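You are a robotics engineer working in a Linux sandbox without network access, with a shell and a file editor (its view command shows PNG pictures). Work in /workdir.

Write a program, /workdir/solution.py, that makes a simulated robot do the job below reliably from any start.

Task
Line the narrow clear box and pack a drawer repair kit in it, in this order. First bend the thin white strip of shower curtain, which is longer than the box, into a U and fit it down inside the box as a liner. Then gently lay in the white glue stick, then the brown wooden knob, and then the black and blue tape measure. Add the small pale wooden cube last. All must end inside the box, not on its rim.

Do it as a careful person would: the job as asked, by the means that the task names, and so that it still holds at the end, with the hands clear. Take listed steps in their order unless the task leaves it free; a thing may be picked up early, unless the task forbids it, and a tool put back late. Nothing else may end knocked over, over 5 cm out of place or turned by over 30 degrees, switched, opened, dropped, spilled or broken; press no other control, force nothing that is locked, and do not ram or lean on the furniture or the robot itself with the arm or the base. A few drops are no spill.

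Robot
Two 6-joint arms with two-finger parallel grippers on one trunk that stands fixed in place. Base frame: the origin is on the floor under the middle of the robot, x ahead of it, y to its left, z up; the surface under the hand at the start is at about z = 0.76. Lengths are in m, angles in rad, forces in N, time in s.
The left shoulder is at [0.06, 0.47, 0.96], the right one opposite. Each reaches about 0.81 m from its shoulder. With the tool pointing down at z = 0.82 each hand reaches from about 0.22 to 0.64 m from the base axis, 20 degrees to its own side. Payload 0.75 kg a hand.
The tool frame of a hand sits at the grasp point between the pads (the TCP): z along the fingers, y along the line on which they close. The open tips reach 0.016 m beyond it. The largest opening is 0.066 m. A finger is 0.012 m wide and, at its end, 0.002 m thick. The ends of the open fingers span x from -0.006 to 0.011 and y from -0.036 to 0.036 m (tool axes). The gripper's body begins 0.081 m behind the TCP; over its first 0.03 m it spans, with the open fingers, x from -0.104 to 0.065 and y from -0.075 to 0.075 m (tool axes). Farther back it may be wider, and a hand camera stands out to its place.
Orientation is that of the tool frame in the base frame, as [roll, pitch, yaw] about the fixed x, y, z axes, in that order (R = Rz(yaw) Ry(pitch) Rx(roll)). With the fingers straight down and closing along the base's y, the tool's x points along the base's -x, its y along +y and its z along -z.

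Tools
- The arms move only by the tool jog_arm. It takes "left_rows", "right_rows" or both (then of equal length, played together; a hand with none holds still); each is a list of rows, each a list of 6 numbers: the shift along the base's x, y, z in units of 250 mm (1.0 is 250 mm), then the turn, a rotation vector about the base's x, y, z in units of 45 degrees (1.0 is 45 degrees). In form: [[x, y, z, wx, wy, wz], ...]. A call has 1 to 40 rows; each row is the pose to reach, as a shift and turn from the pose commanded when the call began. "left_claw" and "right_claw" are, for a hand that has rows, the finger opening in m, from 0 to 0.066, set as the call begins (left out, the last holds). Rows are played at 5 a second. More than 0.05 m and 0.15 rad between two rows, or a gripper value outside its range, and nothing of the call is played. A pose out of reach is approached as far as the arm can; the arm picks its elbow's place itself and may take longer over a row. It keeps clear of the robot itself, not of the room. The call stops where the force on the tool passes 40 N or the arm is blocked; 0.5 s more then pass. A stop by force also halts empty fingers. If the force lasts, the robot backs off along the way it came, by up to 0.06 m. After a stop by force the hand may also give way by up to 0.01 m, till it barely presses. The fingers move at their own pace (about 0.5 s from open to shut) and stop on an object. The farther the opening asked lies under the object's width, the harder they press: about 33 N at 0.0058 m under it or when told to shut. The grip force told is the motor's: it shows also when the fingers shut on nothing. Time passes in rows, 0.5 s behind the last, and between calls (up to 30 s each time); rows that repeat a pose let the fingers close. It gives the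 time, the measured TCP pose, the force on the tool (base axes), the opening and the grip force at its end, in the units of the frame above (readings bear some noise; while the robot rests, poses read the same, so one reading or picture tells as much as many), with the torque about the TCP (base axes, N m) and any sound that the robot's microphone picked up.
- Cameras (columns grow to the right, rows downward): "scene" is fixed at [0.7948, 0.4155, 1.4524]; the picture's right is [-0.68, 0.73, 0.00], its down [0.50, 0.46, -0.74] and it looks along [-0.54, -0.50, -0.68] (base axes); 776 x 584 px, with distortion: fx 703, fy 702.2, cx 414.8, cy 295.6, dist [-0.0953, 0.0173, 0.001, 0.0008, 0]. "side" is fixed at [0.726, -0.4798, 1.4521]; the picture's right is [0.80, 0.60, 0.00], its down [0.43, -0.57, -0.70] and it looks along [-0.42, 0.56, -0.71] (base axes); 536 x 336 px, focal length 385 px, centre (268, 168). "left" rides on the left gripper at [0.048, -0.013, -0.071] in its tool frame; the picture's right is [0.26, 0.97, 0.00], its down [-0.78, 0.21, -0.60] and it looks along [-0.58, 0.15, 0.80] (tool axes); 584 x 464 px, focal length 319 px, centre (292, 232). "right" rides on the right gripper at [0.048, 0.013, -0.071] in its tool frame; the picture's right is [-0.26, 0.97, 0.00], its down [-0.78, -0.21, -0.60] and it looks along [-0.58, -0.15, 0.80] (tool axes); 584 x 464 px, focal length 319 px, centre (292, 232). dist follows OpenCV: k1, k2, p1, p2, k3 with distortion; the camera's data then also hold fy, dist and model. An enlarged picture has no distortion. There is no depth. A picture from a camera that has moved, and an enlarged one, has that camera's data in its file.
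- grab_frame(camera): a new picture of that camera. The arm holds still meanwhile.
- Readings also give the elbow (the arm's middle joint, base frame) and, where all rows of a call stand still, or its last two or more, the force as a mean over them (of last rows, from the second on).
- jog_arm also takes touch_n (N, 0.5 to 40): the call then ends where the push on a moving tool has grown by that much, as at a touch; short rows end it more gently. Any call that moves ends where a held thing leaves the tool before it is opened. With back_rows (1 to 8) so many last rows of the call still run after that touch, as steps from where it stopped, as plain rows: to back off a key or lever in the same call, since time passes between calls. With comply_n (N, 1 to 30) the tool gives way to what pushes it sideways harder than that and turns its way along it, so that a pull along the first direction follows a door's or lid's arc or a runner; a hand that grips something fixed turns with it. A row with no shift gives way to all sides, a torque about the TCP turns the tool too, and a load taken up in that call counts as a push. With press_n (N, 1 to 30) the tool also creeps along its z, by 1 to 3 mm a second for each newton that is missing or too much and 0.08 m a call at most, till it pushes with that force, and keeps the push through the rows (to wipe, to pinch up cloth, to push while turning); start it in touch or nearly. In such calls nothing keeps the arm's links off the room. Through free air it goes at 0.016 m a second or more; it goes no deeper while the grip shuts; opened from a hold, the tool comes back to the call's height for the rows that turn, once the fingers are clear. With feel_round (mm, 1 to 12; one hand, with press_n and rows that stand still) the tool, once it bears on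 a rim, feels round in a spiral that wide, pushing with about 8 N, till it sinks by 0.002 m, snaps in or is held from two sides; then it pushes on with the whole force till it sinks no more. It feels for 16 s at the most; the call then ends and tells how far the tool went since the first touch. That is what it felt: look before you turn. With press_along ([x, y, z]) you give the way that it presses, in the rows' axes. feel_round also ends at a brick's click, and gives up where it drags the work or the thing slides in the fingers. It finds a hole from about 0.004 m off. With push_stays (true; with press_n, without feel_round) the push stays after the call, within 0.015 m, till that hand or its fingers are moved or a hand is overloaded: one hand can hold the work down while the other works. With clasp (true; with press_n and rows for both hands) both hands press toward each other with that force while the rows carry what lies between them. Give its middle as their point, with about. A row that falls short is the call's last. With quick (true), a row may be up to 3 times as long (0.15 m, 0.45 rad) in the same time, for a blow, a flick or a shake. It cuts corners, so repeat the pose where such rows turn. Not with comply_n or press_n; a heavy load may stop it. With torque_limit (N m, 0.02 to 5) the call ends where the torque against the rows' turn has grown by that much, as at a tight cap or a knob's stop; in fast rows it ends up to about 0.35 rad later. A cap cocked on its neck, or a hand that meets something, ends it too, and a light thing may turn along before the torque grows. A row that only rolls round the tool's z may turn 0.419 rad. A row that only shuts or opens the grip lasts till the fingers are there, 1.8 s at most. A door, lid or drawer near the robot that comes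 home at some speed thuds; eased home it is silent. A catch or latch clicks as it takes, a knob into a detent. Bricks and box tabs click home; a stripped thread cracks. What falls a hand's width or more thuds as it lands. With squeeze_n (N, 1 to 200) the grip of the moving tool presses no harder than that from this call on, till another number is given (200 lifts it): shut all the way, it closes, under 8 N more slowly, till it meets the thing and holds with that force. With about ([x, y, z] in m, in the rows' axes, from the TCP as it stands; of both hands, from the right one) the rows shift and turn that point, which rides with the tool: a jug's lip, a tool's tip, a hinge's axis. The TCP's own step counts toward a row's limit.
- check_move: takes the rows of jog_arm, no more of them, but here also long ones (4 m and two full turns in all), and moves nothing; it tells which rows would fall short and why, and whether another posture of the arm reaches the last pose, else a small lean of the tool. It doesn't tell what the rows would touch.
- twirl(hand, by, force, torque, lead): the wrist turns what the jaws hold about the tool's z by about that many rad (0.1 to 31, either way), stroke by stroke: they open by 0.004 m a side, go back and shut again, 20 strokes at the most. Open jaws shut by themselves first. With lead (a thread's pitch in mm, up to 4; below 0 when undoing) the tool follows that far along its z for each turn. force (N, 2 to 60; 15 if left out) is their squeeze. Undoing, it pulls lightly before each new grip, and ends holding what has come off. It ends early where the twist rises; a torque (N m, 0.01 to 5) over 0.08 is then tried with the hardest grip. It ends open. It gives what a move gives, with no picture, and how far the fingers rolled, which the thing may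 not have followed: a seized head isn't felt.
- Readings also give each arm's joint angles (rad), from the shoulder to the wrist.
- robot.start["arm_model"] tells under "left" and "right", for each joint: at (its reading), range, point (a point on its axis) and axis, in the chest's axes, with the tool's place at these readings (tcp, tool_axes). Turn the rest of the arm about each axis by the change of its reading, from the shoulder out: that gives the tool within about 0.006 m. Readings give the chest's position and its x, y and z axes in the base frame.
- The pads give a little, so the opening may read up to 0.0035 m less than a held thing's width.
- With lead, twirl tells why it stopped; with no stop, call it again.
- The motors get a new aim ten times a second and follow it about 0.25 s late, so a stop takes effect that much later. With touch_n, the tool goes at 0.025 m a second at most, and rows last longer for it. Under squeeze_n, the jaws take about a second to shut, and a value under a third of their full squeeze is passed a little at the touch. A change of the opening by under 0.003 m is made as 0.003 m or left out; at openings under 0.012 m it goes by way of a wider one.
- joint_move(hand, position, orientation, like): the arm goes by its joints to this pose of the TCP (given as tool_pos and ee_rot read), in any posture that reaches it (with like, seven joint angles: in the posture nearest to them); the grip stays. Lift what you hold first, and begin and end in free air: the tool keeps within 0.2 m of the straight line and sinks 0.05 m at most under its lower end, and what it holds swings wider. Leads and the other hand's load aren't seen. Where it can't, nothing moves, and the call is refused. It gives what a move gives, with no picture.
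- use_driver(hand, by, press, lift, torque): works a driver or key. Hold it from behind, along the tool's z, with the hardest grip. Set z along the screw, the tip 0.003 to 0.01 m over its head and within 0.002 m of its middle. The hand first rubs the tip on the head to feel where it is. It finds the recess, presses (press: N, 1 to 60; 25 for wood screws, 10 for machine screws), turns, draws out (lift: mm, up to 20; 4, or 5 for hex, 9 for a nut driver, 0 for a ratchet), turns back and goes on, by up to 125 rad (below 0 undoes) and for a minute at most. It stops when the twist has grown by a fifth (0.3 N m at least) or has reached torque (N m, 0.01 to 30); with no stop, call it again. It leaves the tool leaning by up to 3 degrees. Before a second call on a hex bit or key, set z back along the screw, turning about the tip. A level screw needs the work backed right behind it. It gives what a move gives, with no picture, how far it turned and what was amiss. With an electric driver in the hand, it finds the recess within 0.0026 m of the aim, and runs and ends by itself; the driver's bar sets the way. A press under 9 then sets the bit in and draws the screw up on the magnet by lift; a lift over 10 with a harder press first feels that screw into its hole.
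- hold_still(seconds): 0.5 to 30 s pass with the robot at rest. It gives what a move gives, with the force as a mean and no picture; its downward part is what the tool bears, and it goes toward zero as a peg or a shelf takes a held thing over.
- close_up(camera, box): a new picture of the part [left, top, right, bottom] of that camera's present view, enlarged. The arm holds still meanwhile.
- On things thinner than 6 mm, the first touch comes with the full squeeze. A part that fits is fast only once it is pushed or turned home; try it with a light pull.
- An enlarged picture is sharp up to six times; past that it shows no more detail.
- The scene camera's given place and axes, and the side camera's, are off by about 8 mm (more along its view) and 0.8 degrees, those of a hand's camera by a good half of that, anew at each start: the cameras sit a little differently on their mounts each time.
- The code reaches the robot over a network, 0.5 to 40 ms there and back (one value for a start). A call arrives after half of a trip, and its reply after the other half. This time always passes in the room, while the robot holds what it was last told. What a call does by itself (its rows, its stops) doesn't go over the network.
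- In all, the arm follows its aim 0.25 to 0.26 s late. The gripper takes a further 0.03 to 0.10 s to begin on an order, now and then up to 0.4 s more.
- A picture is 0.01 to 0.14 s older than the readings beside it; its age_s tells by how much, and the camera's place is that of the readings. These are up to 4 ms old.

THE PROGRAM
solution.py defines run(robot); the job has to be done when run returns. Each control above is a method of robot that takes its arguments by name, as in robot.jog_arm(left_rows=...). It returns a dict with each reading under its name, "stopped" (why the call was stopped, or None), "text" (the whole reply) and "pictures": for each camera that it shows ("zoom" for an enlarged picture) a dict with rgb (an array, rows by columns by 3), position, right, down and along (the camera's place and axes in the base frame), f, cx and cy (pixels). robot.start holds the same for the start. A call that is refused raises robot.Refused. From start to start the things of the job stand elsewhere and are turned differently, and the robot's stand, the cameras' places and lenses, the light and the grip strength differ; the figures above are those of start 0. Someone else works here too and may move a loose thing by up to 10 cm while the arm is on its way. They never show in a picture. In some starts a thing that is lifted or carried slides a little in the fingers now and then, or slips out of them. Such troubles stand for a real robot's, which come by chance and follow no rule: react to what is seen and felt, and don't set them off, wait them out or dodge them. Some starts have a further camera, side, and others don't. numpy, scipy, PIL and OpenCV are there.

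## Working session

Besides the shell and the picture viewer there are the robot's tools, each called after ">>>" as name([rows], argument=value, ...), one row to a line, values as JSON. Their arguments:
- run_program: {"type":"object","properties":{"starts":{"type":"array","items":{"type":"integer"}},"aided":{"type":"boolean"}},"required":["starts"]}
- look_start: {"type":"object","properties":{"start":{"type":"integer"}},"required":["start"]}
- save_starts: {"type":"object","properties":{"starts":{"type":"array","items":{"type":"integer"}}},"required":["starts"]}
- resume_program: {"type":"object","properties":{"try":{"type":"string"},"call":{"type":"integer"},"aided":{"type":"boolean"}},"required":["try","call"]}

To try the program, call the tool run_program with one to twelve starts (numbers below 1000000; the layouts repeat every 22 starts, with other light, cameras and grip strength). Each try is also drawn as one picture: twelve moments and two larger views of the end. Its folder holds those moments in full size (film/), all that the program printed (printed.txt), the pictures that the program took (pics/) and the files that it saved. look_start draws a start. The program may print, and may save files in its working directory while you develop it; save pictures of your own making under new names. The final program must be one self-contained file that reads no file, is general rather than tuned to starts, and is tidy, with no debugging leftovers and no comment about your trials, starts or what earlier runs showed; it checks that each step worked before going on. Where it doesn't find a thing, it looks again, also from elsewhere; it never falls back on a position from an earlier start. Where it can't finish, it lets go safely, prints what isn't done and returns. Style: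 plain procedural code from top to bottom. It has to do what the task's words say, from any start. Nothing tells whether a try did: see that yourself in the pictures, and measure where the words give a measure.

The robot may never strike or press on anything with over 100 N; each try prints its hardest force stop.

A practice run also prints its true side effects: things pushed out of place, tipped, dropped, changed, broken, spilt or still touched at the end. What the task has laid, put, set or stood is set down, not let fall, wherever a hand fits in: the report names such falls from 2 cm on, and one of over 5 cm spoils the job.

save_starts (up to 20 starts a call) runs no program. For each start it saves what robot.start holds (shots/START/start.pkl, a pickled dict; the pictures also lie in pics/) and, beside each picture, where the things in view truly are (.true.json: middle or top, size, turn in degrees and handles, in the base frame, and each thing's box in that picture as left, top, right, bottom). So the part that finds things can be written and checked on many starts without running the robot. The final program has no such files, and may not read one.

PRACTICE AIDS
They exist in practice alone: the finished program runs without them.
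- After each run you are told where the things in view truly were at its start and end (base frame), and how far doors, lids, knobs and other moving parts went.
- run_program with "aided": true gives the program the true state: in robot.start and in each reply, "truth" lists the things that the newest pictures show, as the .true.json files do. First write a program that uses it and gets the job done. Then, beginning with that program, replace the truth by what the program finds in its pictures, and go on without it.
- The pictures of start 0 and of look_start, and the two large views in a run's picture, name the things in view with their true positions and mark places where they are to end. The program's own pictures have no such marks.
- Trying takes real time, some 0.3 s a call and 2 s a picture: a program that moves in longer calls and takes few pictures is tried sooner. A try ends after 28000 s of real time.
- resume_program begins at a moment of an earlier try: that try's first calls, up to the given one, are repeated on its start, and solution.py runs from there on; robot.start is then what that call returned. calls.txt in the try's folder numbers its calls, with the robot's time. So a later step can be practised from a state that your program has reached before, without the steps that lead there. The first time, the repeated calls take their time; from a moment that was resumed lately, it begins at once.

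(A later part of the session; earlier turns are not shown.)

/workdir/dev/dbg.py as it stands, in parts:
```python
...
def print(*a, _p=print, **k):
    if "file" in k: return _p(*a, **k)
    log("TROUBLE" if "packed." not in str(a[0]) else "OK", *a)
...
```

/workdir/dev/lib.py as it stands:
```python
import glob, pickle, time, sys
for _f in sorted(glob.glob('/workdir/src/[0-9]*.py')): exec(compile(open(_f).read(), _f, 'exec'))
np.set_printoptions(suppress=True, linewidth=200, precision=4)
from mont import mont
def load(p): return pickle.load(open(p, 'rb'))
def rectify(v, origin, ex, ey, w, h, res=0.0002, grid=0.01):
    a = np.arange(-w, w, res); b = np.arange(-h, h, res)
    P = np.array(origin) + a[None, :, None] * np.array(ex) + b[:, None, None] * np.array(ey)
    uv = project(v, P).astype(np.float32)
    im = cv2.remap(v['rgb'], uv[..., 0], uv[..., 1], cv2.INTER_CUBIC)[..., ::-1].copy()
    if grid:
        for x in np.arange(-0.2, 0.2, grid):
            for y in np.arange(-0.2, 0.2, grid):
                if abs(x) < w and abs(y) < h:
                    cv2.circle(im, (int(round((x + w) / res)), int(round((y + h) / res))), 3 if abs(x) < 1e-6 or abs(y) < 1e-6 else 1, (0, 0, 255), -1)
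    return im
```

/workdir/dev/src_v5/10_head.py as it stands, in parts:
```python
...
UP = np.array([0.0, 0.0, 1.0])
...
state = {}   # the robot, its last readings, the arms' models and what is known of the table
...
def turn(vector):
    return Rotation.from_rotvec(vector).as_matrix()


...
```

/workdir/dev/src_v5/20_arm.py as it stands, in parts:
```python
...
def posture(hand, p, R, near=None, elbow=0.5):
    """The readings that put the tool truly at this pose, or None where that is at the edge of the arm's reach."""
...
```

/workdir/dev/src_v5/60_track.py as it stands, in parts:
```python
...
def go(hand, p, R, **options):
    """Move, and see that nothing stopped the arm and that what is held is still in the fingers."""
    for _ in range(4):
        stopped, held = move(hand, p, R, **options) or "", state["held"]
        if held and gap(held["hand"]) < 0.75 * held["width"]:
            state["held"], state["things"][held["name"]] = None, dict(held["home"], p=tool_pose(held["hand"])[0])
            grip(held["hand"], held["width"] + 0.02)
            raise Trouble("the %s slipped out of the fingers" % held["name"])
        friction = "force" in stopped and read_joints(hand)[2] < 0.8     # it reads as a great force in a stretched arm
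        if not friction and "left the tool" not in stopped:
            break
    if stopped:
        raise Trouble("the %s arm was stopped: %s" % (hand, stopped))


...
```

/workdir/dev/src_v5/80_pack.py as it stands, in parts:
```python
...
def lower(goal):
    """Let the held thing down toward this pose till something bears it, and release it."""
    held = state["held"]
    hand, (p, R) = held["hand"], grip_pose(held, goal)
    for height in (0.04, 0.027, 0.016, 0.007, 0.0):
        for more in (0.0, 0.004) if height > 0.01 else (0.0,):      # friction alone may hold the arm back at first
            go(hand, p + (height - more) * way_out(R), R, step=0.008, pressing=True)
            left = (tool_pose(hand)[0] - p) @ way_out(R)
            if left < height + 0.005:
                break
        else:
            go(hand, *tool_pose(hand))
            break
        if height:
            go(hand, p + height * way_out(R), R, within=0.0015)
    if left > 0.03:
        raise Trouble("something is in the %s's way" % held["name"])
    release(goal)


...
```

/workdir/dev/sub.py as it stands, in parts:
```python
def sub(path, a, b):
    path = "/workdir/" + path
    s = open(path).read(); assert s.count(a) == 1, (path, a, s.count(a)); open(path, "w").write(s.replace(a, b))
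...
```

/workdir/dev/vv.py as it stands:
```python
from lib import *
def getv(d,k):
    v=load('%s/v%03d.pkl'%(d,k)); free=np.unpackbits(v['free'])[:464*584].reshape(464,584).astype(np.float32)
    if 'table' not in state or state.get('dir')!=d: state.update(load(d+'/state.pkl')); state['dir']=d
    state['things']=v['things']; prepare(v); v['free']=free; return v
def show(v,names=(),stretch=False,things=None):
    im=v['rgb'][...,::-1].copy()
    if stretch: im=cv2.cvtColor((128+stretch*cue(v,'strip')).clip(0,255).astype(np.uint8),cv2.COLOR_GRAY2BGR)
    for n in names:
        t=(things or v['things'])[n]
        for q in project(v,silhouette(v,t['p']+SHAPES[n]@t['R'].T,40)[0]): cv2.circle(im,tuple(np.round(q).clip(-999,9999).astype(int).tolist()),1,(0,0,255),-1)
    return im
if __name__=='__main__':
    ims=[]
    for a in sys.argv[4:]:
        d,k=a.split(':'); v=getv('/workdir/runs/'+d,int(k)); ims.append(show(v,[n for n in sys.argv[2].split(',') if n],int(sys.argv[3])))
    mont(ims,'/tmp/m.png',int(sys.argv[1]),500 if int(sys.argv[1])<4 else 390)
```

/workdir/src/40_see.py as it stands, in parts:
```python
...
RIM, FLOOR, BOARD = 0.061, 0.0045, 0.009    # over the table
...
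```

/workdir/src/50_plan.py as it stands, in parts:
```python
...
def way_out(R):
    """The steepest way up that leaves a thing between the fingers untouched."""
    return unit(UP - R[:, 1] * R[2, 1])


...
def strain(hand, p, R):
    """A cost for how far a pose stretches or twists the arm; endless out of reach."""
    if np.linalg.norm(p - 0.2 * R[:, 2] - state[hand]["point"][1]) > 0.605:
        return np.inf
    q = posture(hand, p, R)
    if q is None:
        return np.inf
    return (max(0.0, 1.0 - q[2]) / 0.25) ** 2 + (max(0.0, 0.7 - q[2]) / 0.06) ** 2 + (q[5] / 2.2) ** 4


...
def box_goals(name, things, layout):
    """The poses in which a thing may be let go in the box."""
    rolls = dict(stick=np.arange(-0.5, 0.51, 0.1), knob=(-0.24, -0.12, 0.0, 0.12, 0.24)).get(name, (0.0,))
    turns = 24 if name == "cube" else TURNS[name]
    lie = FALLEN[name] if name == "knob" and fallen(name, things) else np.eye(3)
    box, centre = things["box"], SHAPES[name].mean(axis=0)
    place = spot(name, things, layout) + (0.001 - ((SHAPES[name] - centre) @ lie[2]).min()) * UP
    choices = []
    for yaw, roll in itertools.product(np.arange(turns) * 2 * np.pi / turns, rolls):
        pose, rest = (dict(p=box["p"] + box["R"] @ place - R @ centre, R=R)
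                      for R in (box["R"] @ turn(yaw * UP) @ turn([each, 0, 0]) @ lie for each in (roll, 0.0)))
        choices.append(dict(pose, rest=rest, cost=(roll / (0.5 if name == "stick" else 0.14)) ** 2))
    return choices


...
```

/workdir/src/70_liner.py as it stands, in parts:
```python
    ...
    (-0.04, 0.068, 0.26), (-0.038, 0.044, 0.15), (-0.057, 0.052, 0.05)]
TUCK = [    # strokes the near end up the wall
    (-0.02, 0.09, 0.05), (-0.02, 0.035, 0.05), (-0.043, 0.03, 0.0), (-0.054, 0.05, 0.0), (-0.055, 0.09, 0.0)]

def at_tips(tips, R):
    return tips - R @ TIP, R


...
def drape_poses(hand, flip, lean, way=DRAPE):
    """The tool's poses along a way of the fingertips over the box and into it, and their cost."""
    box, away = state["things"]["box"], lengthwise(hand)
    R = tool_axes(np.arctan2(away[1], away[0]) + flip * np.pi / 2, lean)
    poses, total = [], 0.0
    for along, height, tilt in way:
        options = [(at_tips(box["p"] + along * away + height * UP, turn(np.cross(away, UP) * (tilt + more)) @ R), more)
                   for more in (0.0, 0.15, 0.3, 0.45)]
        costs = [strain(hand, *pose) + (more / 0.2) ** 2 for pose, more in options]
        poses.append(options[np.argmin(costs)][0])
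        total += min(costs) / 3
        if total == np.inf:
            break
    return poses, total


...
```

```bash
cd /workdir; tail -32 runs/054_start112/log.txt | cut -c1-200; echo; grep "^[A-Z]\|^find" runs/054_start113/log.txt | cut -c1-150 | sed -n '18,70p'
```

```text
DRAPE ('right', 1, 0.13999999999999999) #85
  move r [0.414 0.092 0.26 ] err [ 0.5  0.8 -1.7] 0.3 F [-10. -13.  -1.] gap 0.0015 #87 
  move r [0.414 0.092 0.195] err [-0.1 -2.4  2.5] 0.7 F [1. 2. 4.] gap 0.0015 #88 
  move r [0.408 0.047 0.176] err [-1.2  1.4  9.8] 0.8 F [11. 15. -4.] gap 0.0015 #89 
  move r [0.403 0.008 0.156] err [0.3 0.  0.9] 0.2 F [11. 13. -4.] gap 0.0015 #90 
  look 3 l  box [0.407, 0.002, 0.79] y-97.0 t0 strip [0.392, 0.045, 0.851] top 0.923
TRACE_STRIP -> (np.float64(0.039000000000000076), np.float32(0.99923897))
  fit box [3] [0.4025 0.001  0.7566] y82.9 moved [-0.4 -1.7  0. ] clear 0.81 seen 0.42
  fit box [3] [0.4024 0.0008 0.7566] y82.8 moved [-0.5 -1.9  0. ] clear 0.81 seen 0.42
SKEW_ON_RIM -> (np.float64(0.039000000000000076), np.float32(0.99923897))
  move r [0.408 0.047 0.176] err [ 0.1 -1.8 -8.8] 1.1 F [-10. -12.   2.] gap 0.0015 #93 
  move r [0.414 0.092 0.195] err [ 0.6  0.8 -2.4] 0.4 F [ -9. -12.   3.] gap 0.0015 #94 
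  move r [0.414 0.092 0.26 ] err [2.3 3.1 6.6] 0.7 F [-0.  1. -8.] gap 0.0015 #95 
  move r [0.414 0.09  0.26 ] err [0.5 0.2 2.1] 0.3 F [12. 17. -0.] gap 0.0015 #96 
  move r [0.414 0.09  0.195] err [-3.2 -1.9 -9.2] 1.1 F [2. 3. 6.] gap 0.0015 #97 
  move r [0.408 0.046 0.176] err [ 2.5 37.2  1.5] 8.2 F [ 9. 14. -5.] gap 0.0015 #98 out of reach
TROUBLE Lining the box: the right arm was stopped: out of reach
SPREAD_STRIP  #98
  move r [0.411 0.084 0.25 ] err [  0.8  -1.7 -53.5] 1.2 F [ 8. 12. -5.] gap 0.0015 #99 out of reach
SPREAD_STRIP  #99
  move r [0.412 0.083 0.25 ] err [ 0.9  2.2 14.2] 1.2 F [ 1. -1. -9.] gap 0.0015 #100 
  move r [ 0.459 -0.172  0.252] err [0.9 0.4 1.6] 0.6 F [-19. -18.  -9.] gap 0.0015 #102 
  move r [ 0.459 -0.172  0.202] err [-0.8 -1.5  2.6] 0.2 F [20. 20.  4.] gap 0.0015 #103 
  move r [ 0.369 -0.178  0.107] err [-0.9 -2.2  3.9] 0.2 F [12. 14. -2.] gap 0.0015 #104 
  move r [ 0.28  -0.185  0.014] err [-1.5 -2.9  0.6] 0.4 F [2. 3. 5.] gap 0.0015 #105 
  grip r 0.0260 gap 0.0256 #106
  grip r 0.0396 gap 0.0395 #107
  move r [ 0.277 -0.189  0.075] err [0.1 1.6 0.5] 0.1 F [ 0. -3. -9.] gap 0.0395 #108 
  move r [ 0.277 -0.189  0.13 ] err [ 0.4  2.1 -0.5] 0.6 F [-1.  1. -8.] gap 0.0395 #109 
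  grip l 0.0799 gap 0.0659 #110
TROUBLE Stopped, as the right arm was stopped: out of reach. Not in the box: liner, stick, knob, tape, cube.
END 158.4

PACK stick #119
TAKE ('stick', 'left', 'lean 0.00', 'cost 9.2 room 0.0120 0.0022', (-1, -1)) #119
PUT ('stick',) #131
LOWER room 0.0023 #141
INSPECT  #156
find stick 2 None
PACK knob #162
TAKE ('knob', 'left', 'lean 0.15', 'cost 2.3 room 0.0120 0.0069', (-1, -1)) #162
PUT ('knob',) #173
LOWER room 0.0068 #182
INSPECT  #196
PACK tape #202
TAKE ('tape', 'left', 'lean 0.00', 'cost 8.9 room 0.0120 0.0022', (-1, -1)) #202
PUT ('tape',) #212
LOWER room 0.0024 #221
INSPECT  #236
SEARCH tape #242
find tape 3 None
find tape 3 None
find tape 6 None
find tape 6 None
find tape 10 None
find tape 10 None
find tape 12 None
find tape 12 None
find tape 16 None
find tape 16 None
find tape 18 None
find tape 18 None
find tape 22 None
find tape 22 None
find tape 23 None
find tape 23 None
find tape 27 None
find tape 27 None
find tape 28 None
find tape 28 None
TROUBLE The tape was let go in the box and is not on the table, but it does not show clearly.
PACK cube #336
TAKE ('cube', 'right', 'lean 0.30', 'cost 2.7 room 0.0107 0.0057', (-1, -1)) #336
PUT ('cube',) #345
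LOWER room 0.0057 #356
INSPECT  #374
OK The box is lined and packed.
END 580.3
```

```bash
cd /workdir; ls runs/054_start112 | head -30; sed -n '96,102p' runs/054_start112/calls.txt | cut -c1-900; grep -c "out of reach" runs/04[0-3]*/log.txt runs/049*/log.txt runs/05[34]*/log.txt | grep -v ":0"
```

```text
calls.txt
film
film.png
log.txt
pics
printed.txt
solution.py
state.pkl
state_strip.pkl
survey.pkl
v001.pkl
v002.pkl
v003.pkl
96 133.6 s jog_arm
97 135.8 s jog_arm
98 136.6 s jog_arm
99 137.7 s jog_arm
100 139.1 s jog_arm
101 144.0 s jog_arm
102 145.8 s jog_arm
runs/043_start111/log.txt:2
runs/049_start135/log.txt:2
runs/054_start112/log.txt:4
```

```bash
cd /workdir/dev; cat > t41.py <<'E'
from vv import *
v=getv('/workdir/runs/054_start112',3)
print(state['right']['range'].T, state['right']['error'][:6])
for lean in (0.14,0.39):
    poses,c=drape_poses('right',1,lean); print(lean,c)
    for p,R in poses[:5]: print(p,posture('right',p,R))
print(v['tools']['left'][0])
E
OMP_NUM_THREADS=1 python3 t41.py; grep -B3 -A2 "out of reach" ../runs/043_start111/log.txt | head -20 | cut -c1-170
```

```text
[[-3.0543 -1.8151  0.0349 -3.0543 -1.8326 -3.0543]
 [ 3.0543  1.2217  3.1067  3.0543  2.1991  3.0543]] [-0.0073  0.0071  0.0006  0.0186  0.0195  0.0172]
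0.14 0.0617606627585737
[0.4128 0.0779 1.0247] [0.9024 0.4942 1.3084 0.8444 0.4398 0.4606]
[0.4128 0.0779 0.9597] [0.9023 0.5687 1.4093 1.1908 0.3489 0.0834]
[0.4077 0.0349 0.9431] [0.8765 0.4906 1.4999 0.7902 0.4099 0.4097]
[ 0.4032 -0.0029  0.9251] [0.8593 0.4464 1.5542 0.5014 0.4987 0.6288]
[ 0.4003 -0.027   0.8889] [0.8695 0.4873 1.5359 0.2375 0.6096 0.8272]
0.39 0.3647564851698332
[0.4088 0.0786 1.0246] [1.0093 0.4486 1.4071 0.0249 0.1665 1.2914]
[0.4088 0.0786 0.9596] [ 1.0091  0.5315  1.4994  0.644  -0.0062  0.6716]
[0.4037 0.0356 0.9429] [ 0.9859  0.4506  1.6001 -0.1157  0.1328  1.3497]
[ 0.3992 -0.0022  0.9248] [ 0.9693  0.4034  1.6642 -0.2091  0.2685  1.3662]
[ 0.3963 -0.0264  0.8887] [ 0.9758  0.4439  1.6549 -0.3259  0.4224  1.4074]
[0.3748 0.2711 1.0226]
  fit cube [27] [ 0.2523 -0.4763  0.7614] y-153.6 moved [-1.4  0.8  0. ] clear 0.78 seen 1.00
  fit cube [27] [ 0.2523 -0.4764  0.7614] y-153.3 moved [-1.4  0.7  0. ] clear 0.77 seen 1.00
  move r [ 0.255 -0.475  0.039] err [ 0.6 -0.4  0.6] 0.4 F [10. -3. -8.] gap 0.0438 #265 
  move r [ 0.255 -0.475  0.012] err [ 0.5  0.7 22. ] 0.4 F [ 2. -1.  6.] gap 0.0438 #266 out of reach
TROUBLE Packing the cube: the right arm was stopped: out of reach
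SEARCH cube #266
  move l [0.293 0.361 0.284] err [0.5 1.  5.2] 0.9 F [13. -5.  5.] gap 0.0656 #267 
```

```bash
cd /workdir/dev; sed -n '/^PUT (.tape/,/^SEARCH tape/p' ../runs/054_start113/log.txt | cut -c1-170; k=$(sed -n '/^PUT (.tape/,/^SEARCH tape/p' ../runs/054_start113/log.txt | grep "  look" | awk '{print $2}' | tail -2 | head -1); OMP_NUM_THREADS=1 python3 vv.py 3 tape 0 054_start113:$k 054_start113:$((k+1)) 054_start113:$((k+2))
```

```text
PUT ('tape',) #212
  move l [0.324 0.228 0.075] err [-0.2  1.5 -2.5] 0.6 F [ -1.   3. -13.] gap 0.0316 #213 
  move l [0.324 0.228 0.13 ] err [ 1.  -2.1 -0.2] 0.5 F [ -1.   2. -12.] gap 0.0316 #214 
  move l [0.401 0.037 0.13 ] err [ -0.7   4.3 -12.2] 1.3 F [-15.  22.  -7.] gap 0.0316 #215 
  move l [0.401 0.037 0.103] err [ 0.7 -1.3  1.2] 0.4 F [ 4. -5.  4.] gap 0.0316 #216 
  look 18 r  box [0.404, 0.019, 0.79] y97.0 t0 tape [0.399, 0.039, 0.87] y-82.0 t1
  look 19 l  box [0.404, 0.019, 0.79] y97.0 t0 tape [0.399, 0.039, 0.87] y-82.0 t1
  fit box [18, 19] [0.4066 0.0164 0.7612] y97.8 moved [0. 0. 0.] clear 0.93 seen 0.87
  fit box [18, 19] [0.4066 0.0164 0.7612] y97.7 moved [0. 0. 0.] clear 0.93 seen 0.88
  fit tape [18, 19] [0.4029 0.0371 0.8343] y97.7 moved [ 1.1  1.4 -2.7] clear 0.47 seen 1.04
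  fit tape [18, 19] [0.4029 0.037  0.8343] y97.7 moved [1.1 1.4 9.3] clear 0.47 seen 1.04
  move l [0.401 0.037 0.103] err [-0.4 -1.6 -0.1] 0.1 F [-2.  2. -7.] gap 0.0316 #221 
LOWER room 0.0024 #221
  move l [0.401 0.037 0.074] err [-1.2  1.7 -2. ] 0.2 F [ 4. -6.  3.] gap 0.0316 #222 
  move l [0.401 0.037 0.074] err [ 0.8 -0.4  0.2] 0.2 F [-17.  23.  -4.] gap 0.0316 #224 
  move l [0.401 0.037 0.06 ] err [ 0.3 -0.8  1.4] 0.4 F [ 5. -5.  4.] gap 0.0316 #225 
  move l [0.401 0.037 0.06 ] err [-0.7  0.3  0.2] 0.2 F [-17.  24.  -3.] gap 0.0316 #226 
  move l [0.401 0.037 0.049] err [ 0.9 -1.4  1.5] 0.5 F [ 4. -5.  3.] gap 0.0316 #227 
  move l [0.401 0.037 0.049] err [ 0.1 -0.   1. ] 0.3 F [-16.  22.  -2.] gap 0.0316 #229 
  move l [0.401 0.037 0.04 ] err [ 0.6 -1.3  4.3] 0.4 F [ 4. -3.  5.] gap 0.0316 #230 
  move l [0.401 0.037 0.04 ] err [ 0.7 -1.4  3.9] 0.5 F [ 1. -2.  7.] gap 0.0316 #232 
  move l [0.401 0.037 0.033] err [ 1.1 -2.1 10.2] 1.0 F [ 10. -16.  17.] gap 0.032 #233 
  move l [0.402 0.034 0.044] err [ 0.  -0.2 -0. ] 0.1 F [  8. -12.  10.] gap 0.0316 #234 
  grip l 0.0386 gap 0.0386 #235
  move l [0.401 0.037 0.108] err [ 1.  -1.3 -0.4] 0.1 F [-3.  3. -9.] gap 0.0394 #236 
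INSPECT  #236
  move l [0.402 0.035 0.13 ] err [ 0.9 -0.8 -0.4] 0.1 F [-3.  3. -9.] gap 0.0394 #237 
  move l [0.401 0.06  0.154] err [-1.  -2.8  4.3] 0.4 F [ 18. -24.   3.] gap 0.0659 #238 
  look 20 l  box [0.404, 0.019, 0.79] y97.0 t0 tape [0.393, 0.041, 0.801] y-82.0 t29
  look 21 r  box [0.404, 0.019, 0.79] y97.0 t0 tape [0.393, 0.041, 0.801] y-82.0 t29
  fit box [20, 21] [0.4068 0.0164 0.7612] y97.5 moved [0.2 0.  0. ] clear 0.95 seen 1.79
  fit box [20, 21] [0.4068 0.0164 0.7612] y97.4 moved [0.2 0.  0. ] clear 0.95 seen 1.79
  fit tape [20, 21] [0.3981 0.0391 0.7667] y104.6 moved [-2.7  2.5  0. ] clear 0.16 seen 2.00
  fit tape [20, 21] [0.3878 0.036  0.7667] y94.7 moved [-13.   -0.5   0. ] clear 0.19 seen 2.00
SEARCH tape #242
```

View /tmp/m.png

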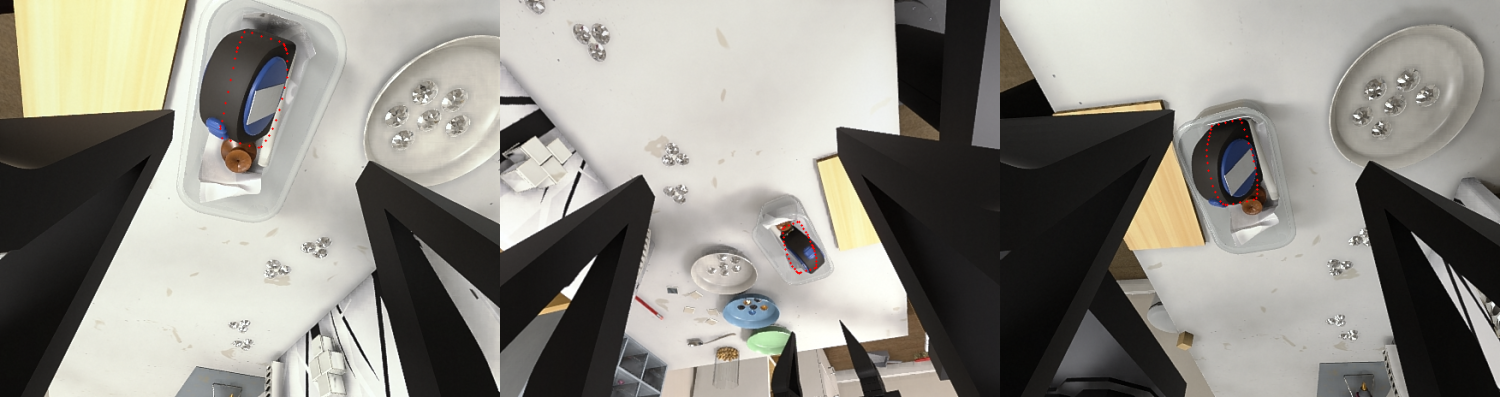

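```bash
cd /workdir/dev; cat > t42.py <<'E'
from vv import *
rows=[]
for g in sys.argv[1:]:
 for d in sorted(glob.glob('/workdir/runs/'+g)):
    V=[load(f) for f in sorted(glob.glob(d+'/v*.pkl'))]; r={}
    for v in V:
        T=v['truth']
        if not T or 'ring box' not in T: continue
        b=T['ring box']; ya=np.radians(b['yaw']); a=np.array([np.cos(ya),np.sin(ya),0]); a*=np.sign(a[1]); x=np.cross(a,UP)
        if 'glue stick' in T and (v['cur'] in ('stick','knob') or v['held'] and v['cur']=='tape') and abs((np.array(T['glue stick']['centre'])-b['centre'])@x)<0.04 and T['glue stick']['centre'][2]<0.78:
            s=T['glue stick']; c=np.array(s['centre'])-b['centre']; sk=(s['yaw']-b['yaw'])%180-90
            r[v['cur']]=(abs(c@x)*1e3,sk*np.sign(c@x)); r['side']=np.sign(c@x)
        t=T.get('tape measure')
        if t and 'side' in r and v['cur'] in('tape','cube') and abs((np.array(t['centre'])-b['centre'])@a)<0.06:
            r['held' if v['held'] and v['cur']=='tape' else 'end']=(((np.array(t['centre'])-b['centre'])@x)*r['side']*1e3,t['tilt'])
    if 'end' in r: rows.append([int(d.split('start')[1]),*r.get('stick',(0,0)),*r.get('tape',r.get('knob',(0,0))),r.get('held',(0,0))[0],*r['end']])
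rows=np.array(rows); print(len(rows)); print(np.percentile(rows[:,1:],[0,5,25,50,75,95,100],axis=0).round(1)); print(rows[np.argsort(rows[:,3]-0.87*np.abs(rows[:,4])-rows[:,5])[:8]].round(1)); print(rows[rows[:,-1]>4].round(1))
E
OMP_NUM_THREADS=1 python3 t42.py '04[0-3]*' '049*' '05[34]*'
```

```text
75
[[12.1 -5.  13.5 -3.  -5.7 -8.2  0. ]
 [15.  -2.3 15.  -2.  -5.  -5.7  0. ]
 [16.5 -1.  17.1  0.  -3.7 -4.   0.5]
 [17.5  0.  18.5  1.  -2.8 -3.1  1. ]
 [18.7  0.  19.1  2.5 -2.  -2.3  1. ]
 [20.   2.  21.5  6.  -0.7 -0.6  1. ]
 [21.2  9.  25.  10.  -0.1  1.1 35. ]]
[[ 73.   13.5   9.   13.5  10.   -2.2  -4.3   0. ]
 [ 78.   15.5   3.   16.5   6.   -0.9  -5.2  35. ]
 [214.   12.1  -3.   17.1   6.   -1.2   1.1   0. ]
 [113.   16.4   2.   17.4   7.   -2.5  -8.2  29. ]
 [157.   15.3  -1.   17.4   4.   -1.4  -4.7   1. ]
 [162.   17.9  -1.   16.9  -2.   -0.3  -0.7   1. ]
 [136.   17.    0.   19.    5.   -1.   -0.2   0. ]
 [104.   16.9  -1.   14.9   2.   -2.8  -3.5   1. ]]
[[ 78.   15.5   3.   16.5   6.   -0.9  -5.2  35. ]
 [113.   16.4   2.   17.4   7.   -2.5  -8.2  29. ]]
```

```bash
cd /workdir/dev; cat > ed.py <<'E'
from sub import *
sub('src/70_liner.py','''TUCK = [    # strokes the near end up the wall
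    (-0.02, 0.09, 0.05), (-0.02, 0.035, 0.05), (-0.043, 0.03, 0.0), (-0.054, 0.05, 0.0), (-0.055, 0.09, 0.0)]''','''TUCK = [    # presses the near end to the wall and strokes it down toward the corner
    (-0.02, 0.09, 0.05), (-0.02, 0.042, 0.05), (-0.054, 0.04, 0.0), (-0.049, 0.024, 0.0), (-0.025, 0.03, 0.0)]''')
sub('src/70_liner.py','''for more in (0.0, 0.15, 0.3, 0.45)]''','''for more in (0.0, 0.15, 0.3, 0.45, -0.15, -0.3)]''')
sub('src/50_plan.py','''    """A cost for how far a pose stretches or twists the arm; endless out of reach."""''','''    """A cost for how far a pose stretches the arm, straightens its wrist or rolls it; endless out of reach."""''')
sub('src/50_plan.py','''    return (max(0.0, 1.0 - q[2]) / 0.25) ** 2 + (max(0.0, 0.7 - q[2]) / 0.06) ** 2 + (q[5] / 2.2) ** 4
''','''    excess = [(1.0 - q[2]) / 0.25, (0.7 - q[2]) / 0.06, (0.32 - q[4]) / 0.05]
    return np.sum(np.maximum(0.0, excess) ** 2) + (q[5] / 2.2) ** 4
''')
sub('src/60_track.py','''        if not friction and "left the tool" not in stopped:
            break''','''        if not (friction or "left the tool" in stopped or stopped == "out of reach"):
            break''')
sub('src/60_track.py','''    """Move, and see that nothing stopped the arm and that what is held is still in the fingers."""''','''    """Move, and see that the arm got there and that what is held is still in the fingers.

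    A move that ended early is taken up again, unless the hand met something."""''')
sub('src/50_plan.py','''        choices.append(dict(pose, rest=rest, cost=(roll / (0.5 if name == "stick" else 0.14)) ** 2))
''','''        choices.append(dict(pose, rest=rest, aside=aside, cost=(roll / (0.5 if name == "stick" else 0.14)) ** 2))
''')
sub('src/50_plan.py','''    choices = []
    for yaw, roll in''','''    aside = -0.004 * layout[1] * box["R"][:, 1] * (name == "tape")      # on its way down it keeps off the stick
    choices = []
    for yaw, roll in''')
sub('src/80_pack.py','''        for more in (0.0, 0.004) if height > 0.01 else (0.0,):      # friction alone may hold the arm back at first
            go(hand, p + (height - more) * way_out(R), R, step=0.008, pressing=True)
''','''        aim = p + height * way_out(R) + (height > 0) * goal.get("aside", 0.0)
        for more in (0.0, 0.004) if height > 0.01 else (0.0,):      # friction alone may hold the arm back at first
            go(hand, aim - more * way_out(R), R, step=0.008, pressing=True)
''')
sub('src/80_pack.py','''            go(hand, p + height * way_out(R), R, within=0.0015)
''','''            go(hand, aim, R, within=0.0015)
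''')
E
python3 ed.py; python3 lint.py | head -5; OMP_NUM_THREADS=1 python3 t41.py | tail -14; cat t7.py; sed -n '/^def plan_liner/,/^def pinch_strip/p' ../src/70_liner.py | head -3
```

```text
unused top ['run']
no doc ['turn', 'turn_of', 'unit', 'heading', 'upright', 'gap', 'camera_axes', 'project', 'survey_pose', 'park', 'disc', 'sample_at', 'middle', 'over_box', 'merit', 'fallen', 'other', 'at_tips', 'in_box', 'run']
1465
 [ 3.0543  1.2217  3.1067  3.0543  2.1991  3.0543]] [-0.0073  0.0071  0.0006  0.0186  0.0195  0.0172]
0.14 0.0617606627585737
[0.4128 0.0779 1.0247] [0.9024 0.4942 1.3084 0.8444 0.4398 0.4606]
[0.4128 0.0779 0.9597] [0.9023 0.5687 1.4093 1.1908 0.3489 0.0834]
[0.4077 0.0349 0.9431] [0.8765 0.4906 1.4999 0.7902 0.4099 0.4097]
[ 0.4032 -0.0029  0.9251] [0.8593 0.4464 1.5542 0.5014 0.4987 0.6288]
[ 0.4003 -0.027   0.8889] [0.8695 0.4873 1.5359 0.2375 0.6096 0.8272]
0.39 1.7507999421421387
[0.4089 0.08   1.0266] [ 1.0244  0.4806  1.2688 -0.1107  0.4091  1.3709]
[0.4091 0.0816 0.9633] [ 1.0414  0.5843  1.239  -0.2101  0.4753  1.4184]
[0.4039 0.0372 0.9446] [ 1.0064  0.4773  1.4759 -0.2145  0.369   1.3976]
[ 0.3994 -0.0003  0.9263] [ 0.9944  0.442   1.5345 -0.2672  0.4989  1.3738]
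[ 0.3963 -0.0264  0.8887] [ 0.9758  0.4439  1.6549 -0.3259  0.4224  1.4074]
[0.3748 0.2711 1.0226]
from t2 import *
views=setup('/workdir/runs/007_start0')
for s in range(int(sys.argv[1]),22,2):
    _,T=truth_of('start%d'%s); th={}
    for n in NAMES:
        t=T[NAMES[n]]; y=tyaw(n,t)
        if n=='box': y=y%180
        th[n]=dict(p=np.r_[t['centre'][:2],state['table']+(0.009 if n=='stick' else 0)],R=turn(np.radians(y)*UP))
    state['things']=th; state['packed']=[]; state['tried']=[]; t0=time.time()
    C={l:packing_cost(l) for l in itertools.product((1,-1),(1,-1))}; l=min(C,key=C.get)
    o='%2d %s %s'%(s,np.round(list(C.values()),0),plan_liner('strip',[])[1:]); things=dict(th)
    for n in TURNS:
        p=plan_move(n,things,l)
        if p['cost']<1e9:
            R=p['put']['R']; o+=' |%s q%.2f c%.0f l%.2f rm %.0f %.0f'%(p['hand'][0],min(posture(p['hand'],raised(*g),g[1])[2] for g in (grip_pose(p['hold'],p['put']),grip_pose(p['hold'],p['take']))),p['cost'],p['hold']['R'][0,2]*-1,p['take']['room']*1e3,p['put']['room']*1e3)
        else: o+=' |NONE'
        box=things['box']; things[n]=dict(p=box["p"] + box["R"] @ spot(n, things, l), R=box["R"])
    print(o,flush=True)
def plan_liner(name, missed):
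    """The hand, the strip's end, the side of the hand's camera and the lean with which the lining goes best."""
    best, plan, strip, shell = np.inf, None, state["things"][name], hand_points(PINCH)
```

```bash
cd /workdir/dev; cat >> t7.py <<'E'
    state['things']=th; print('     drape',' '.join('%.2f:c%.1f w%.2f'%(ln,c,min(posture('right',*q)[4] for q in P) if c<1e9 else -9) for ln in (-0.36,-0.11,0.14,0.39,0.64) for P,c in [drape_poses('right',1,ln)]),'tuck %.1f'%drape_poses('right',1,0.0,TUCK)[1])
E
(OMP_NUM_THREADS=1 python3 t7.py 0 > /tmp/a0 &  OMP_NUM_THREADS=1 python3 t7.py 1 > /tmp/a1; wait); cat /tmp/a0 /tmp/a1 | cut -c1-190 | sed 's/(1, 1, 0.35)//'
```

```text
 0 [28. 25. 22. 23.]  |r q0.85 c11 l0.30 rm 12 2 |l q0.89 c1 l0.30 rm 12 8 |l q0.94 c10 l0.15 rm 12 2 |r q0.87 c1 l-0.00 rm 12 7
     drape -0.36:c0.9 w1.17 -0.11:c0.0 w0.81 0.14:c0.0 w0.45 0.39:c1.5 w0.34 0.64:c3.0 w0.31 tuck 0.1
 2 [28. 27. 22. 22.]  |r q0.87 c11 l0.30 rm 12 2 |l q0.91 c1 l0.30 rm 12 8 |l q0.88 c10 l0.15 rm 12 2 |r q1.07 c1 l0.15 rm 11 6
     drape -0.36:c0.6 w1.05 -0.11:c0.0 w0.69 0.14:c0.1 w0.34 0.39:c1.8 w0.36 0.64:c3.1 w0.36 tuck 0.2
 4 [56. 57. 43. 41.]  |r q0.96 c9 l-0.00 rm 12 2 |l q0.59 c15 l0.43 rm 12 4 |l q0.75 c17 l0.43 rm 12 0 |r q0.96 c1 l-0.00 rm 12 7
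     drape -0.36:c1.6 w1.26 -0.11:c0.0 w0.93 0.14:c0.0 w0.58 0.39:c0.7 w0.29 0.64:c4.0 w0.28 tuck 0.0
 6 [28. 26. 23. 23.]  |r q0.85 c11 l0.30 rm 12 2 |l q0.89 c1 l0.30 rm 12 8 |l q0.94 c10 l0.15 rm 12 2 |r q0.87 c1 l-0.00 rm 12 7
     drape -0.36:c0.9 w1.17 -0.11:c0.0 w0.81 0.14:c0.0 w0.45 0.39:c1.5 w0.34 0.64:c3.0 w0.31 tuck 0.1
 8 [37. 39. 29. 33.]  |r q0.78 c10 l0.15 rm 12 2 |l q0.86 c4 l0.43 rm 12 7 |l q0.87 c14 l0.30 rm 12 1 |r q1.08 c1 l-0.00 rm 12 7
     drape -0.36:c0.8 w1.37 -0.11:c0.0 w1.03 0.14:c0.0 w0.69 0.39:c0.0 w0.34 0.64:c3.6 w0.26 tuck 0.0
10 [34. 32. 27. 24.]  |r q1.01 c9 l-0.00 rm 12 2 |l q0.78 c4 l0.30 rm 12 8 |l q0.79 c10 l0.15 rm 12 2 |r q0.92 c1 l-0.00 rm 12 7
     drape -0.36:c7.1 w1.44 -0.11:c0.0 w1.10 0.14:c0.0 w0.75 0.39:c0.0 w0.41 0.64:c3.4 w0.28 tuck 0.0
12 [40. 44. 32. 28.]  |l q0.86 c10 l0.15 rm 12 2 |l q0.85 c4 l0.30 rm 12 8 |l q0.76 c11 l0.15 rm 12 2 |r q0.68 c4 l0.30 rm 11 5
     drape -0.36:cinf w-9.00 -0.11:c7.9 w1.10 0.14:c0.4 w0.77 0.39:c0.0 w0.39 0.64:c2.3 w0.32 tuck 4.8
14 [26. 28. 21. 22.]  |l q0.91 c10 l0.15 rm 12 2 |l q1.05 c1 l0.30 rm 12 8 |l q0.97 c8 l-0.00 rm 12 2 |r q0.90 c2 l0.30 rm 11 6
     drape -0.36:cinf w-9.00 -0.11:c3.3 w1.04 0.14:c0.0 w0.70 0.39:c0.0 w0.33 0.64:c2.6 w0.30 tuck 2.9
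16 [ 48. 120.  26.  26.]  |l q0.85 c11 l0.30 rm 12 2 |l q1.14 c1 l0.30 rm 12 8 |l q0.89 c9 l-0.00 rm 12 2 |r q0.73 c5 l0.43 rm 10 4
     drape -0.36:cinf w-9.00 -0.11:cinf w-9.00 0.14:c3.6 w0.42 0.39:c2.3 w0.24 0.64:c2.4 w0.30 tuck 9.9
18 [25. 27. 21. 21.]  |l q1.01 c9 l0.15 rm 12 2 |l q1.06 c1 l0.15 rm 12 7 |l q1.11 c8 l-0.00 rm 12 2 |r q0.94 c2 l0.30 rm 11 6
     drape -0.36:cinf w-9.00 -0.11:c1.5 w0.83 0.14:c0.1 w0.51 0.39:c0.6 w0.30 0.64:c2.0 w0.30 tuck 2.6
20 [30. 39. 25. 25.]  |l q0.95 c9 l-0.00 rm 12 2 |l q0.79 c2 l0.15 rm 12 7 |l q0.81 c9 l-0.00 rm 12 2 |r q0.68 c5 l0.30 rm 11 5
     drape -0.36:cinf w-9.00 -0.11:c4.8 w0.88 0.14:c0.7 w0.57 0.39:c0.3 w0.31 0.64:c1.6 w0.30 tuck 4.8
 1 [28. 26. 22. 23.]  |r q0.85 c11 l0.30 rm 12 2 |l q0.89 c1 l0.30 rm 12 8 |l q0.94 c9 l0.15 rm 12 2 |r q0.87 c1 l-0.00 rm 12 7
     drape -0.36:c0.9 w1.17 -0.11:c0.0 w0.81 0.14:c0.0 w0.45 0.39:c1.5 w0.34 0.64:c3.0 w0.31 tuck 0.1
 3 [25. 26. 23. 23.]  |l q0.93 c9 l-0.00 rm 12 2 |l q0.78 c2 l0.15 rm 12 7 |l q0.88 c9 l-0.00 rm 12 2 |r q1.02 c3 l0.30 rm 11 6
     drape -0.36:c6.8 w1.26 -0.11:c0.3 w0.95 0.14:c0.0 w0.58 0.39:c0.5 w0.31 0.64:c3.1 w0.28 tuck 0.6
 5 [31. 31. 26. 23.]  |r q0.98 c9 l-0.00 rm 12 2 |l q0.86 c4 l0.30 rm 12 8 |l q0.80 c10 l0.15 rm 12 2 |r q0.95 c1 l-0.00 rm 12 7
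     drape -0.36:c2.7 w1.32 -0.11:c0.0 w0.99 0.14:c0.0 w0.64 0.39:c0.2 w0.29 0.64:c4.9 w0.23 tuck 0.0
 7 [28. 25. 22. 23.]  |r q0.85 c11 l0.30 rm 12 2 |l q0.89 c1 l0.30 rm 12 8 |l q0.94 c9 l0.15 rm 12 2 |r q0.87 c1 l-0.00 rm 12 7
     drape -0.36:c0.9 w1.17 -0.11:c0.0 w0.81 0.14:c0.0 w0.45 0.39:c1.5 w0.34 0.64:c3.0 w0.31 tuck 0.1
 9 [24. 26. 21. 20.]  |l q1.18 c9 l-0.00 rm 12 2 |l q0.91 c1 l-0.00 rm 12 8 |l q1.10 c8 l-0.00 rm 12 2 |r q0.77 c2 l0.15 rm 11 6
     drape -0.36:c7.2 w1.10 -0.11:c0.7 w0.82 0.14:c0.1 w0.45 0.39:c0.8 w0.31 0.64:c2.2 w0.32 tuck 1.5
11 [29. 28. 23. 23.]  |l q0.85 c9 l-0.00 rm 12 2 |l q0.90 c3 l0.15 rm 12 9 |l q0.94 c9 l0.15 rm 12 2 |r q0.99 c1 l0.15 rm 11 6
     drape -0.36:c2.3 w1.12 -0.11:c0.0 w0.81 0.14:c0.0 w0.44 0.39:c1.6 w0.37 0.64:c2.8 w0.27 tuck 0.6
13 [28. 25. 22. 23.]  |r q0.85 c11 l0.30 rm 12 2 |l q0.89 c1 l0.30 rm 12 8 |l q0.94 c9 l0.15 rm 12 2 |r q0.87 c1 l-0.00 rm 12 7
     drape -0.36:c0.9 w1.17 -0.11:c0.0 w0.81 0.14:c0.0 w0.45 0.39:c1.5 w0.34 0.64:c3.0 w0.31 tuck 0.1
15 [38. 34. 30. 29.]  |r q0.95 c9 l-0.00 rm 12 2 |l q0.71 c5 l0.30 rm 12 8 |l q0.75 c14 l0.30 rm 12 1 |r q1.03 c1 l-0.00 rm 12 7
     drape -0.36:c0.2 w1.09 -0.11:c0.0 w0.74 0.14:c0.0 w0.39 0.39:c1.7 w0.31 0.64:c3.3 w0.29 tuck 0.1
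17 [28. 25. 22. 23.]  |r q0.85 c11 l0.30 rm 12 2 |l q0.89 c1 l0.30 rm 12 8 |l q0.94 c9 l0.15 rm 12 2 |r q0.87 c1 l-0.00 rm 12 7
     drape -0.36:c0.9 w1.17 -0.11:c0.0 w0.81 0.14:c0.0 w0.45 0.39:c1.5 w0.34 0.64:c3.0 w0.31 tuck 0.1
19 [28. 26. 22. 23.]  |r q0.85 c11 l0.30 rm 12 2 |l q0.89 c1 l0.30 rm 12 8 |l q0.94 c9 l0.15 rm 12 2 |r q0.87 c1 l-0.00 rm 12 7
     drape -0.36:c0.9 w1.17 -0.11:c0.0 w0.81 0.14:c0.0 w0.45 0.39:c1.5 w0.34 0.64:c3.0 w0.31 tuck 0.1
21 [34. 33. 28. 25.]  |r q0.92 c9 l-0.00 rm 12 2 |l q0.78 c4 l0.30 rm 10 8 |l q0.70 c11 l0.15 rm 12 2 |r q0.89 c1 l-0.00 rm 12 7
     drape -0.36:c3.8 w1.33 -0.11:c0.0 w1.00 0.14:c0.0 w0.64 0.39:c0.2 w0.29 0.64:c4.6 w0.25 tuck 0.1
```

```bash
cd /workdir/dev; cat > ed.py <<'E'
from sub import *
sub('src/70_liner.py','''        options = [(at_tips(box["p"] + along * away + height * UP, turn(np.cross(away, UP) * (tilt + more)) @ R), more)
                   for more in (0.0, 0.15, 0.3, 0.45, -0.15, -0.3)]
        costs = [strain(hand, *pose) + (more / 0.2) ** 2 for pose, more in options]
        poses.append(options[np.argmin(costs)][0])
''','''        options, costs = [], []
        for more in (0.0, 0.15, 0.3, 0.45, -0.15, -0.3):    # inside the box it tilts about the rim's level
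            tips = box["p"] + (along + max(0.0, RIM - height) * np.tan(more)) * away + height * UP
            options.append(at_tips(tips, turn(np.cross(away, UP) * (tilt + more)) @ R))
            costs.append(strain(hand, *options[-1]) + (more / 0.2) ** 2)
        poses.append(options[np.argmin(costs)])
''')
E
python3 ed.py; python3 lint.py | head -3;  (OMP_NUM_THREADS=1 python3 t7.py 0 > /tmp/a0 &  OMP_NUM_THREADS=1 python3 t7.py 1 > /tmp/a1; wait); cat /tmp/a0 /tmp/a1 | grep -o "0.14:c[^ ]*\|tuck.*" | paste -s | cut -c1-900; ./mk.sh; rm -rf src_v5; cp -r ../src src_v5
```

```text
unused top ['run']
no doc ['turn', 'turn_of', 'unit', 'heading', 'upright', 'gap', 'camera_axes', 'project', 'survey_pose', 'park', 'disc', 'sample_at', 'middle', 'over_box', 'merit', 'fallen', 'other', 'at_tips', 'in_box', 'run']
1467
0.14:c0.0	tuck 0.1	0.14:c0.1	tuck 0.2	0.14:c0.0	tuck 0.0	0.14:c0.0	tuck 0.1	0.14:c0.0	tuck 0.0	0.14:c0.0	tuck 0.0	0.14:c0.4	tuck 5.5	0.14:c0.0	tuck 3.1	0.14:c3.7	tuck inf	0.14:c0.1	tuck 2.8	0.14:c0.7	tuck 5.8	0.14:c0.0	tuck 0.1	0.14:c0.0	tuck 0.6	0.14:c0.0	tuck 0.0	0.14:c0.0	tuck 0.1	0.14:c0.1	tuck 1.7	0.14:c0.0	tuck 0.6	0.14:c0.0	tuck 0.1	0.14:c0.0	tuck 0.1	0.14:c0.0	tuck 0.1	0.14:c0.0	tuck 0.1	0.14:c0.0	tuck 0.1
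```

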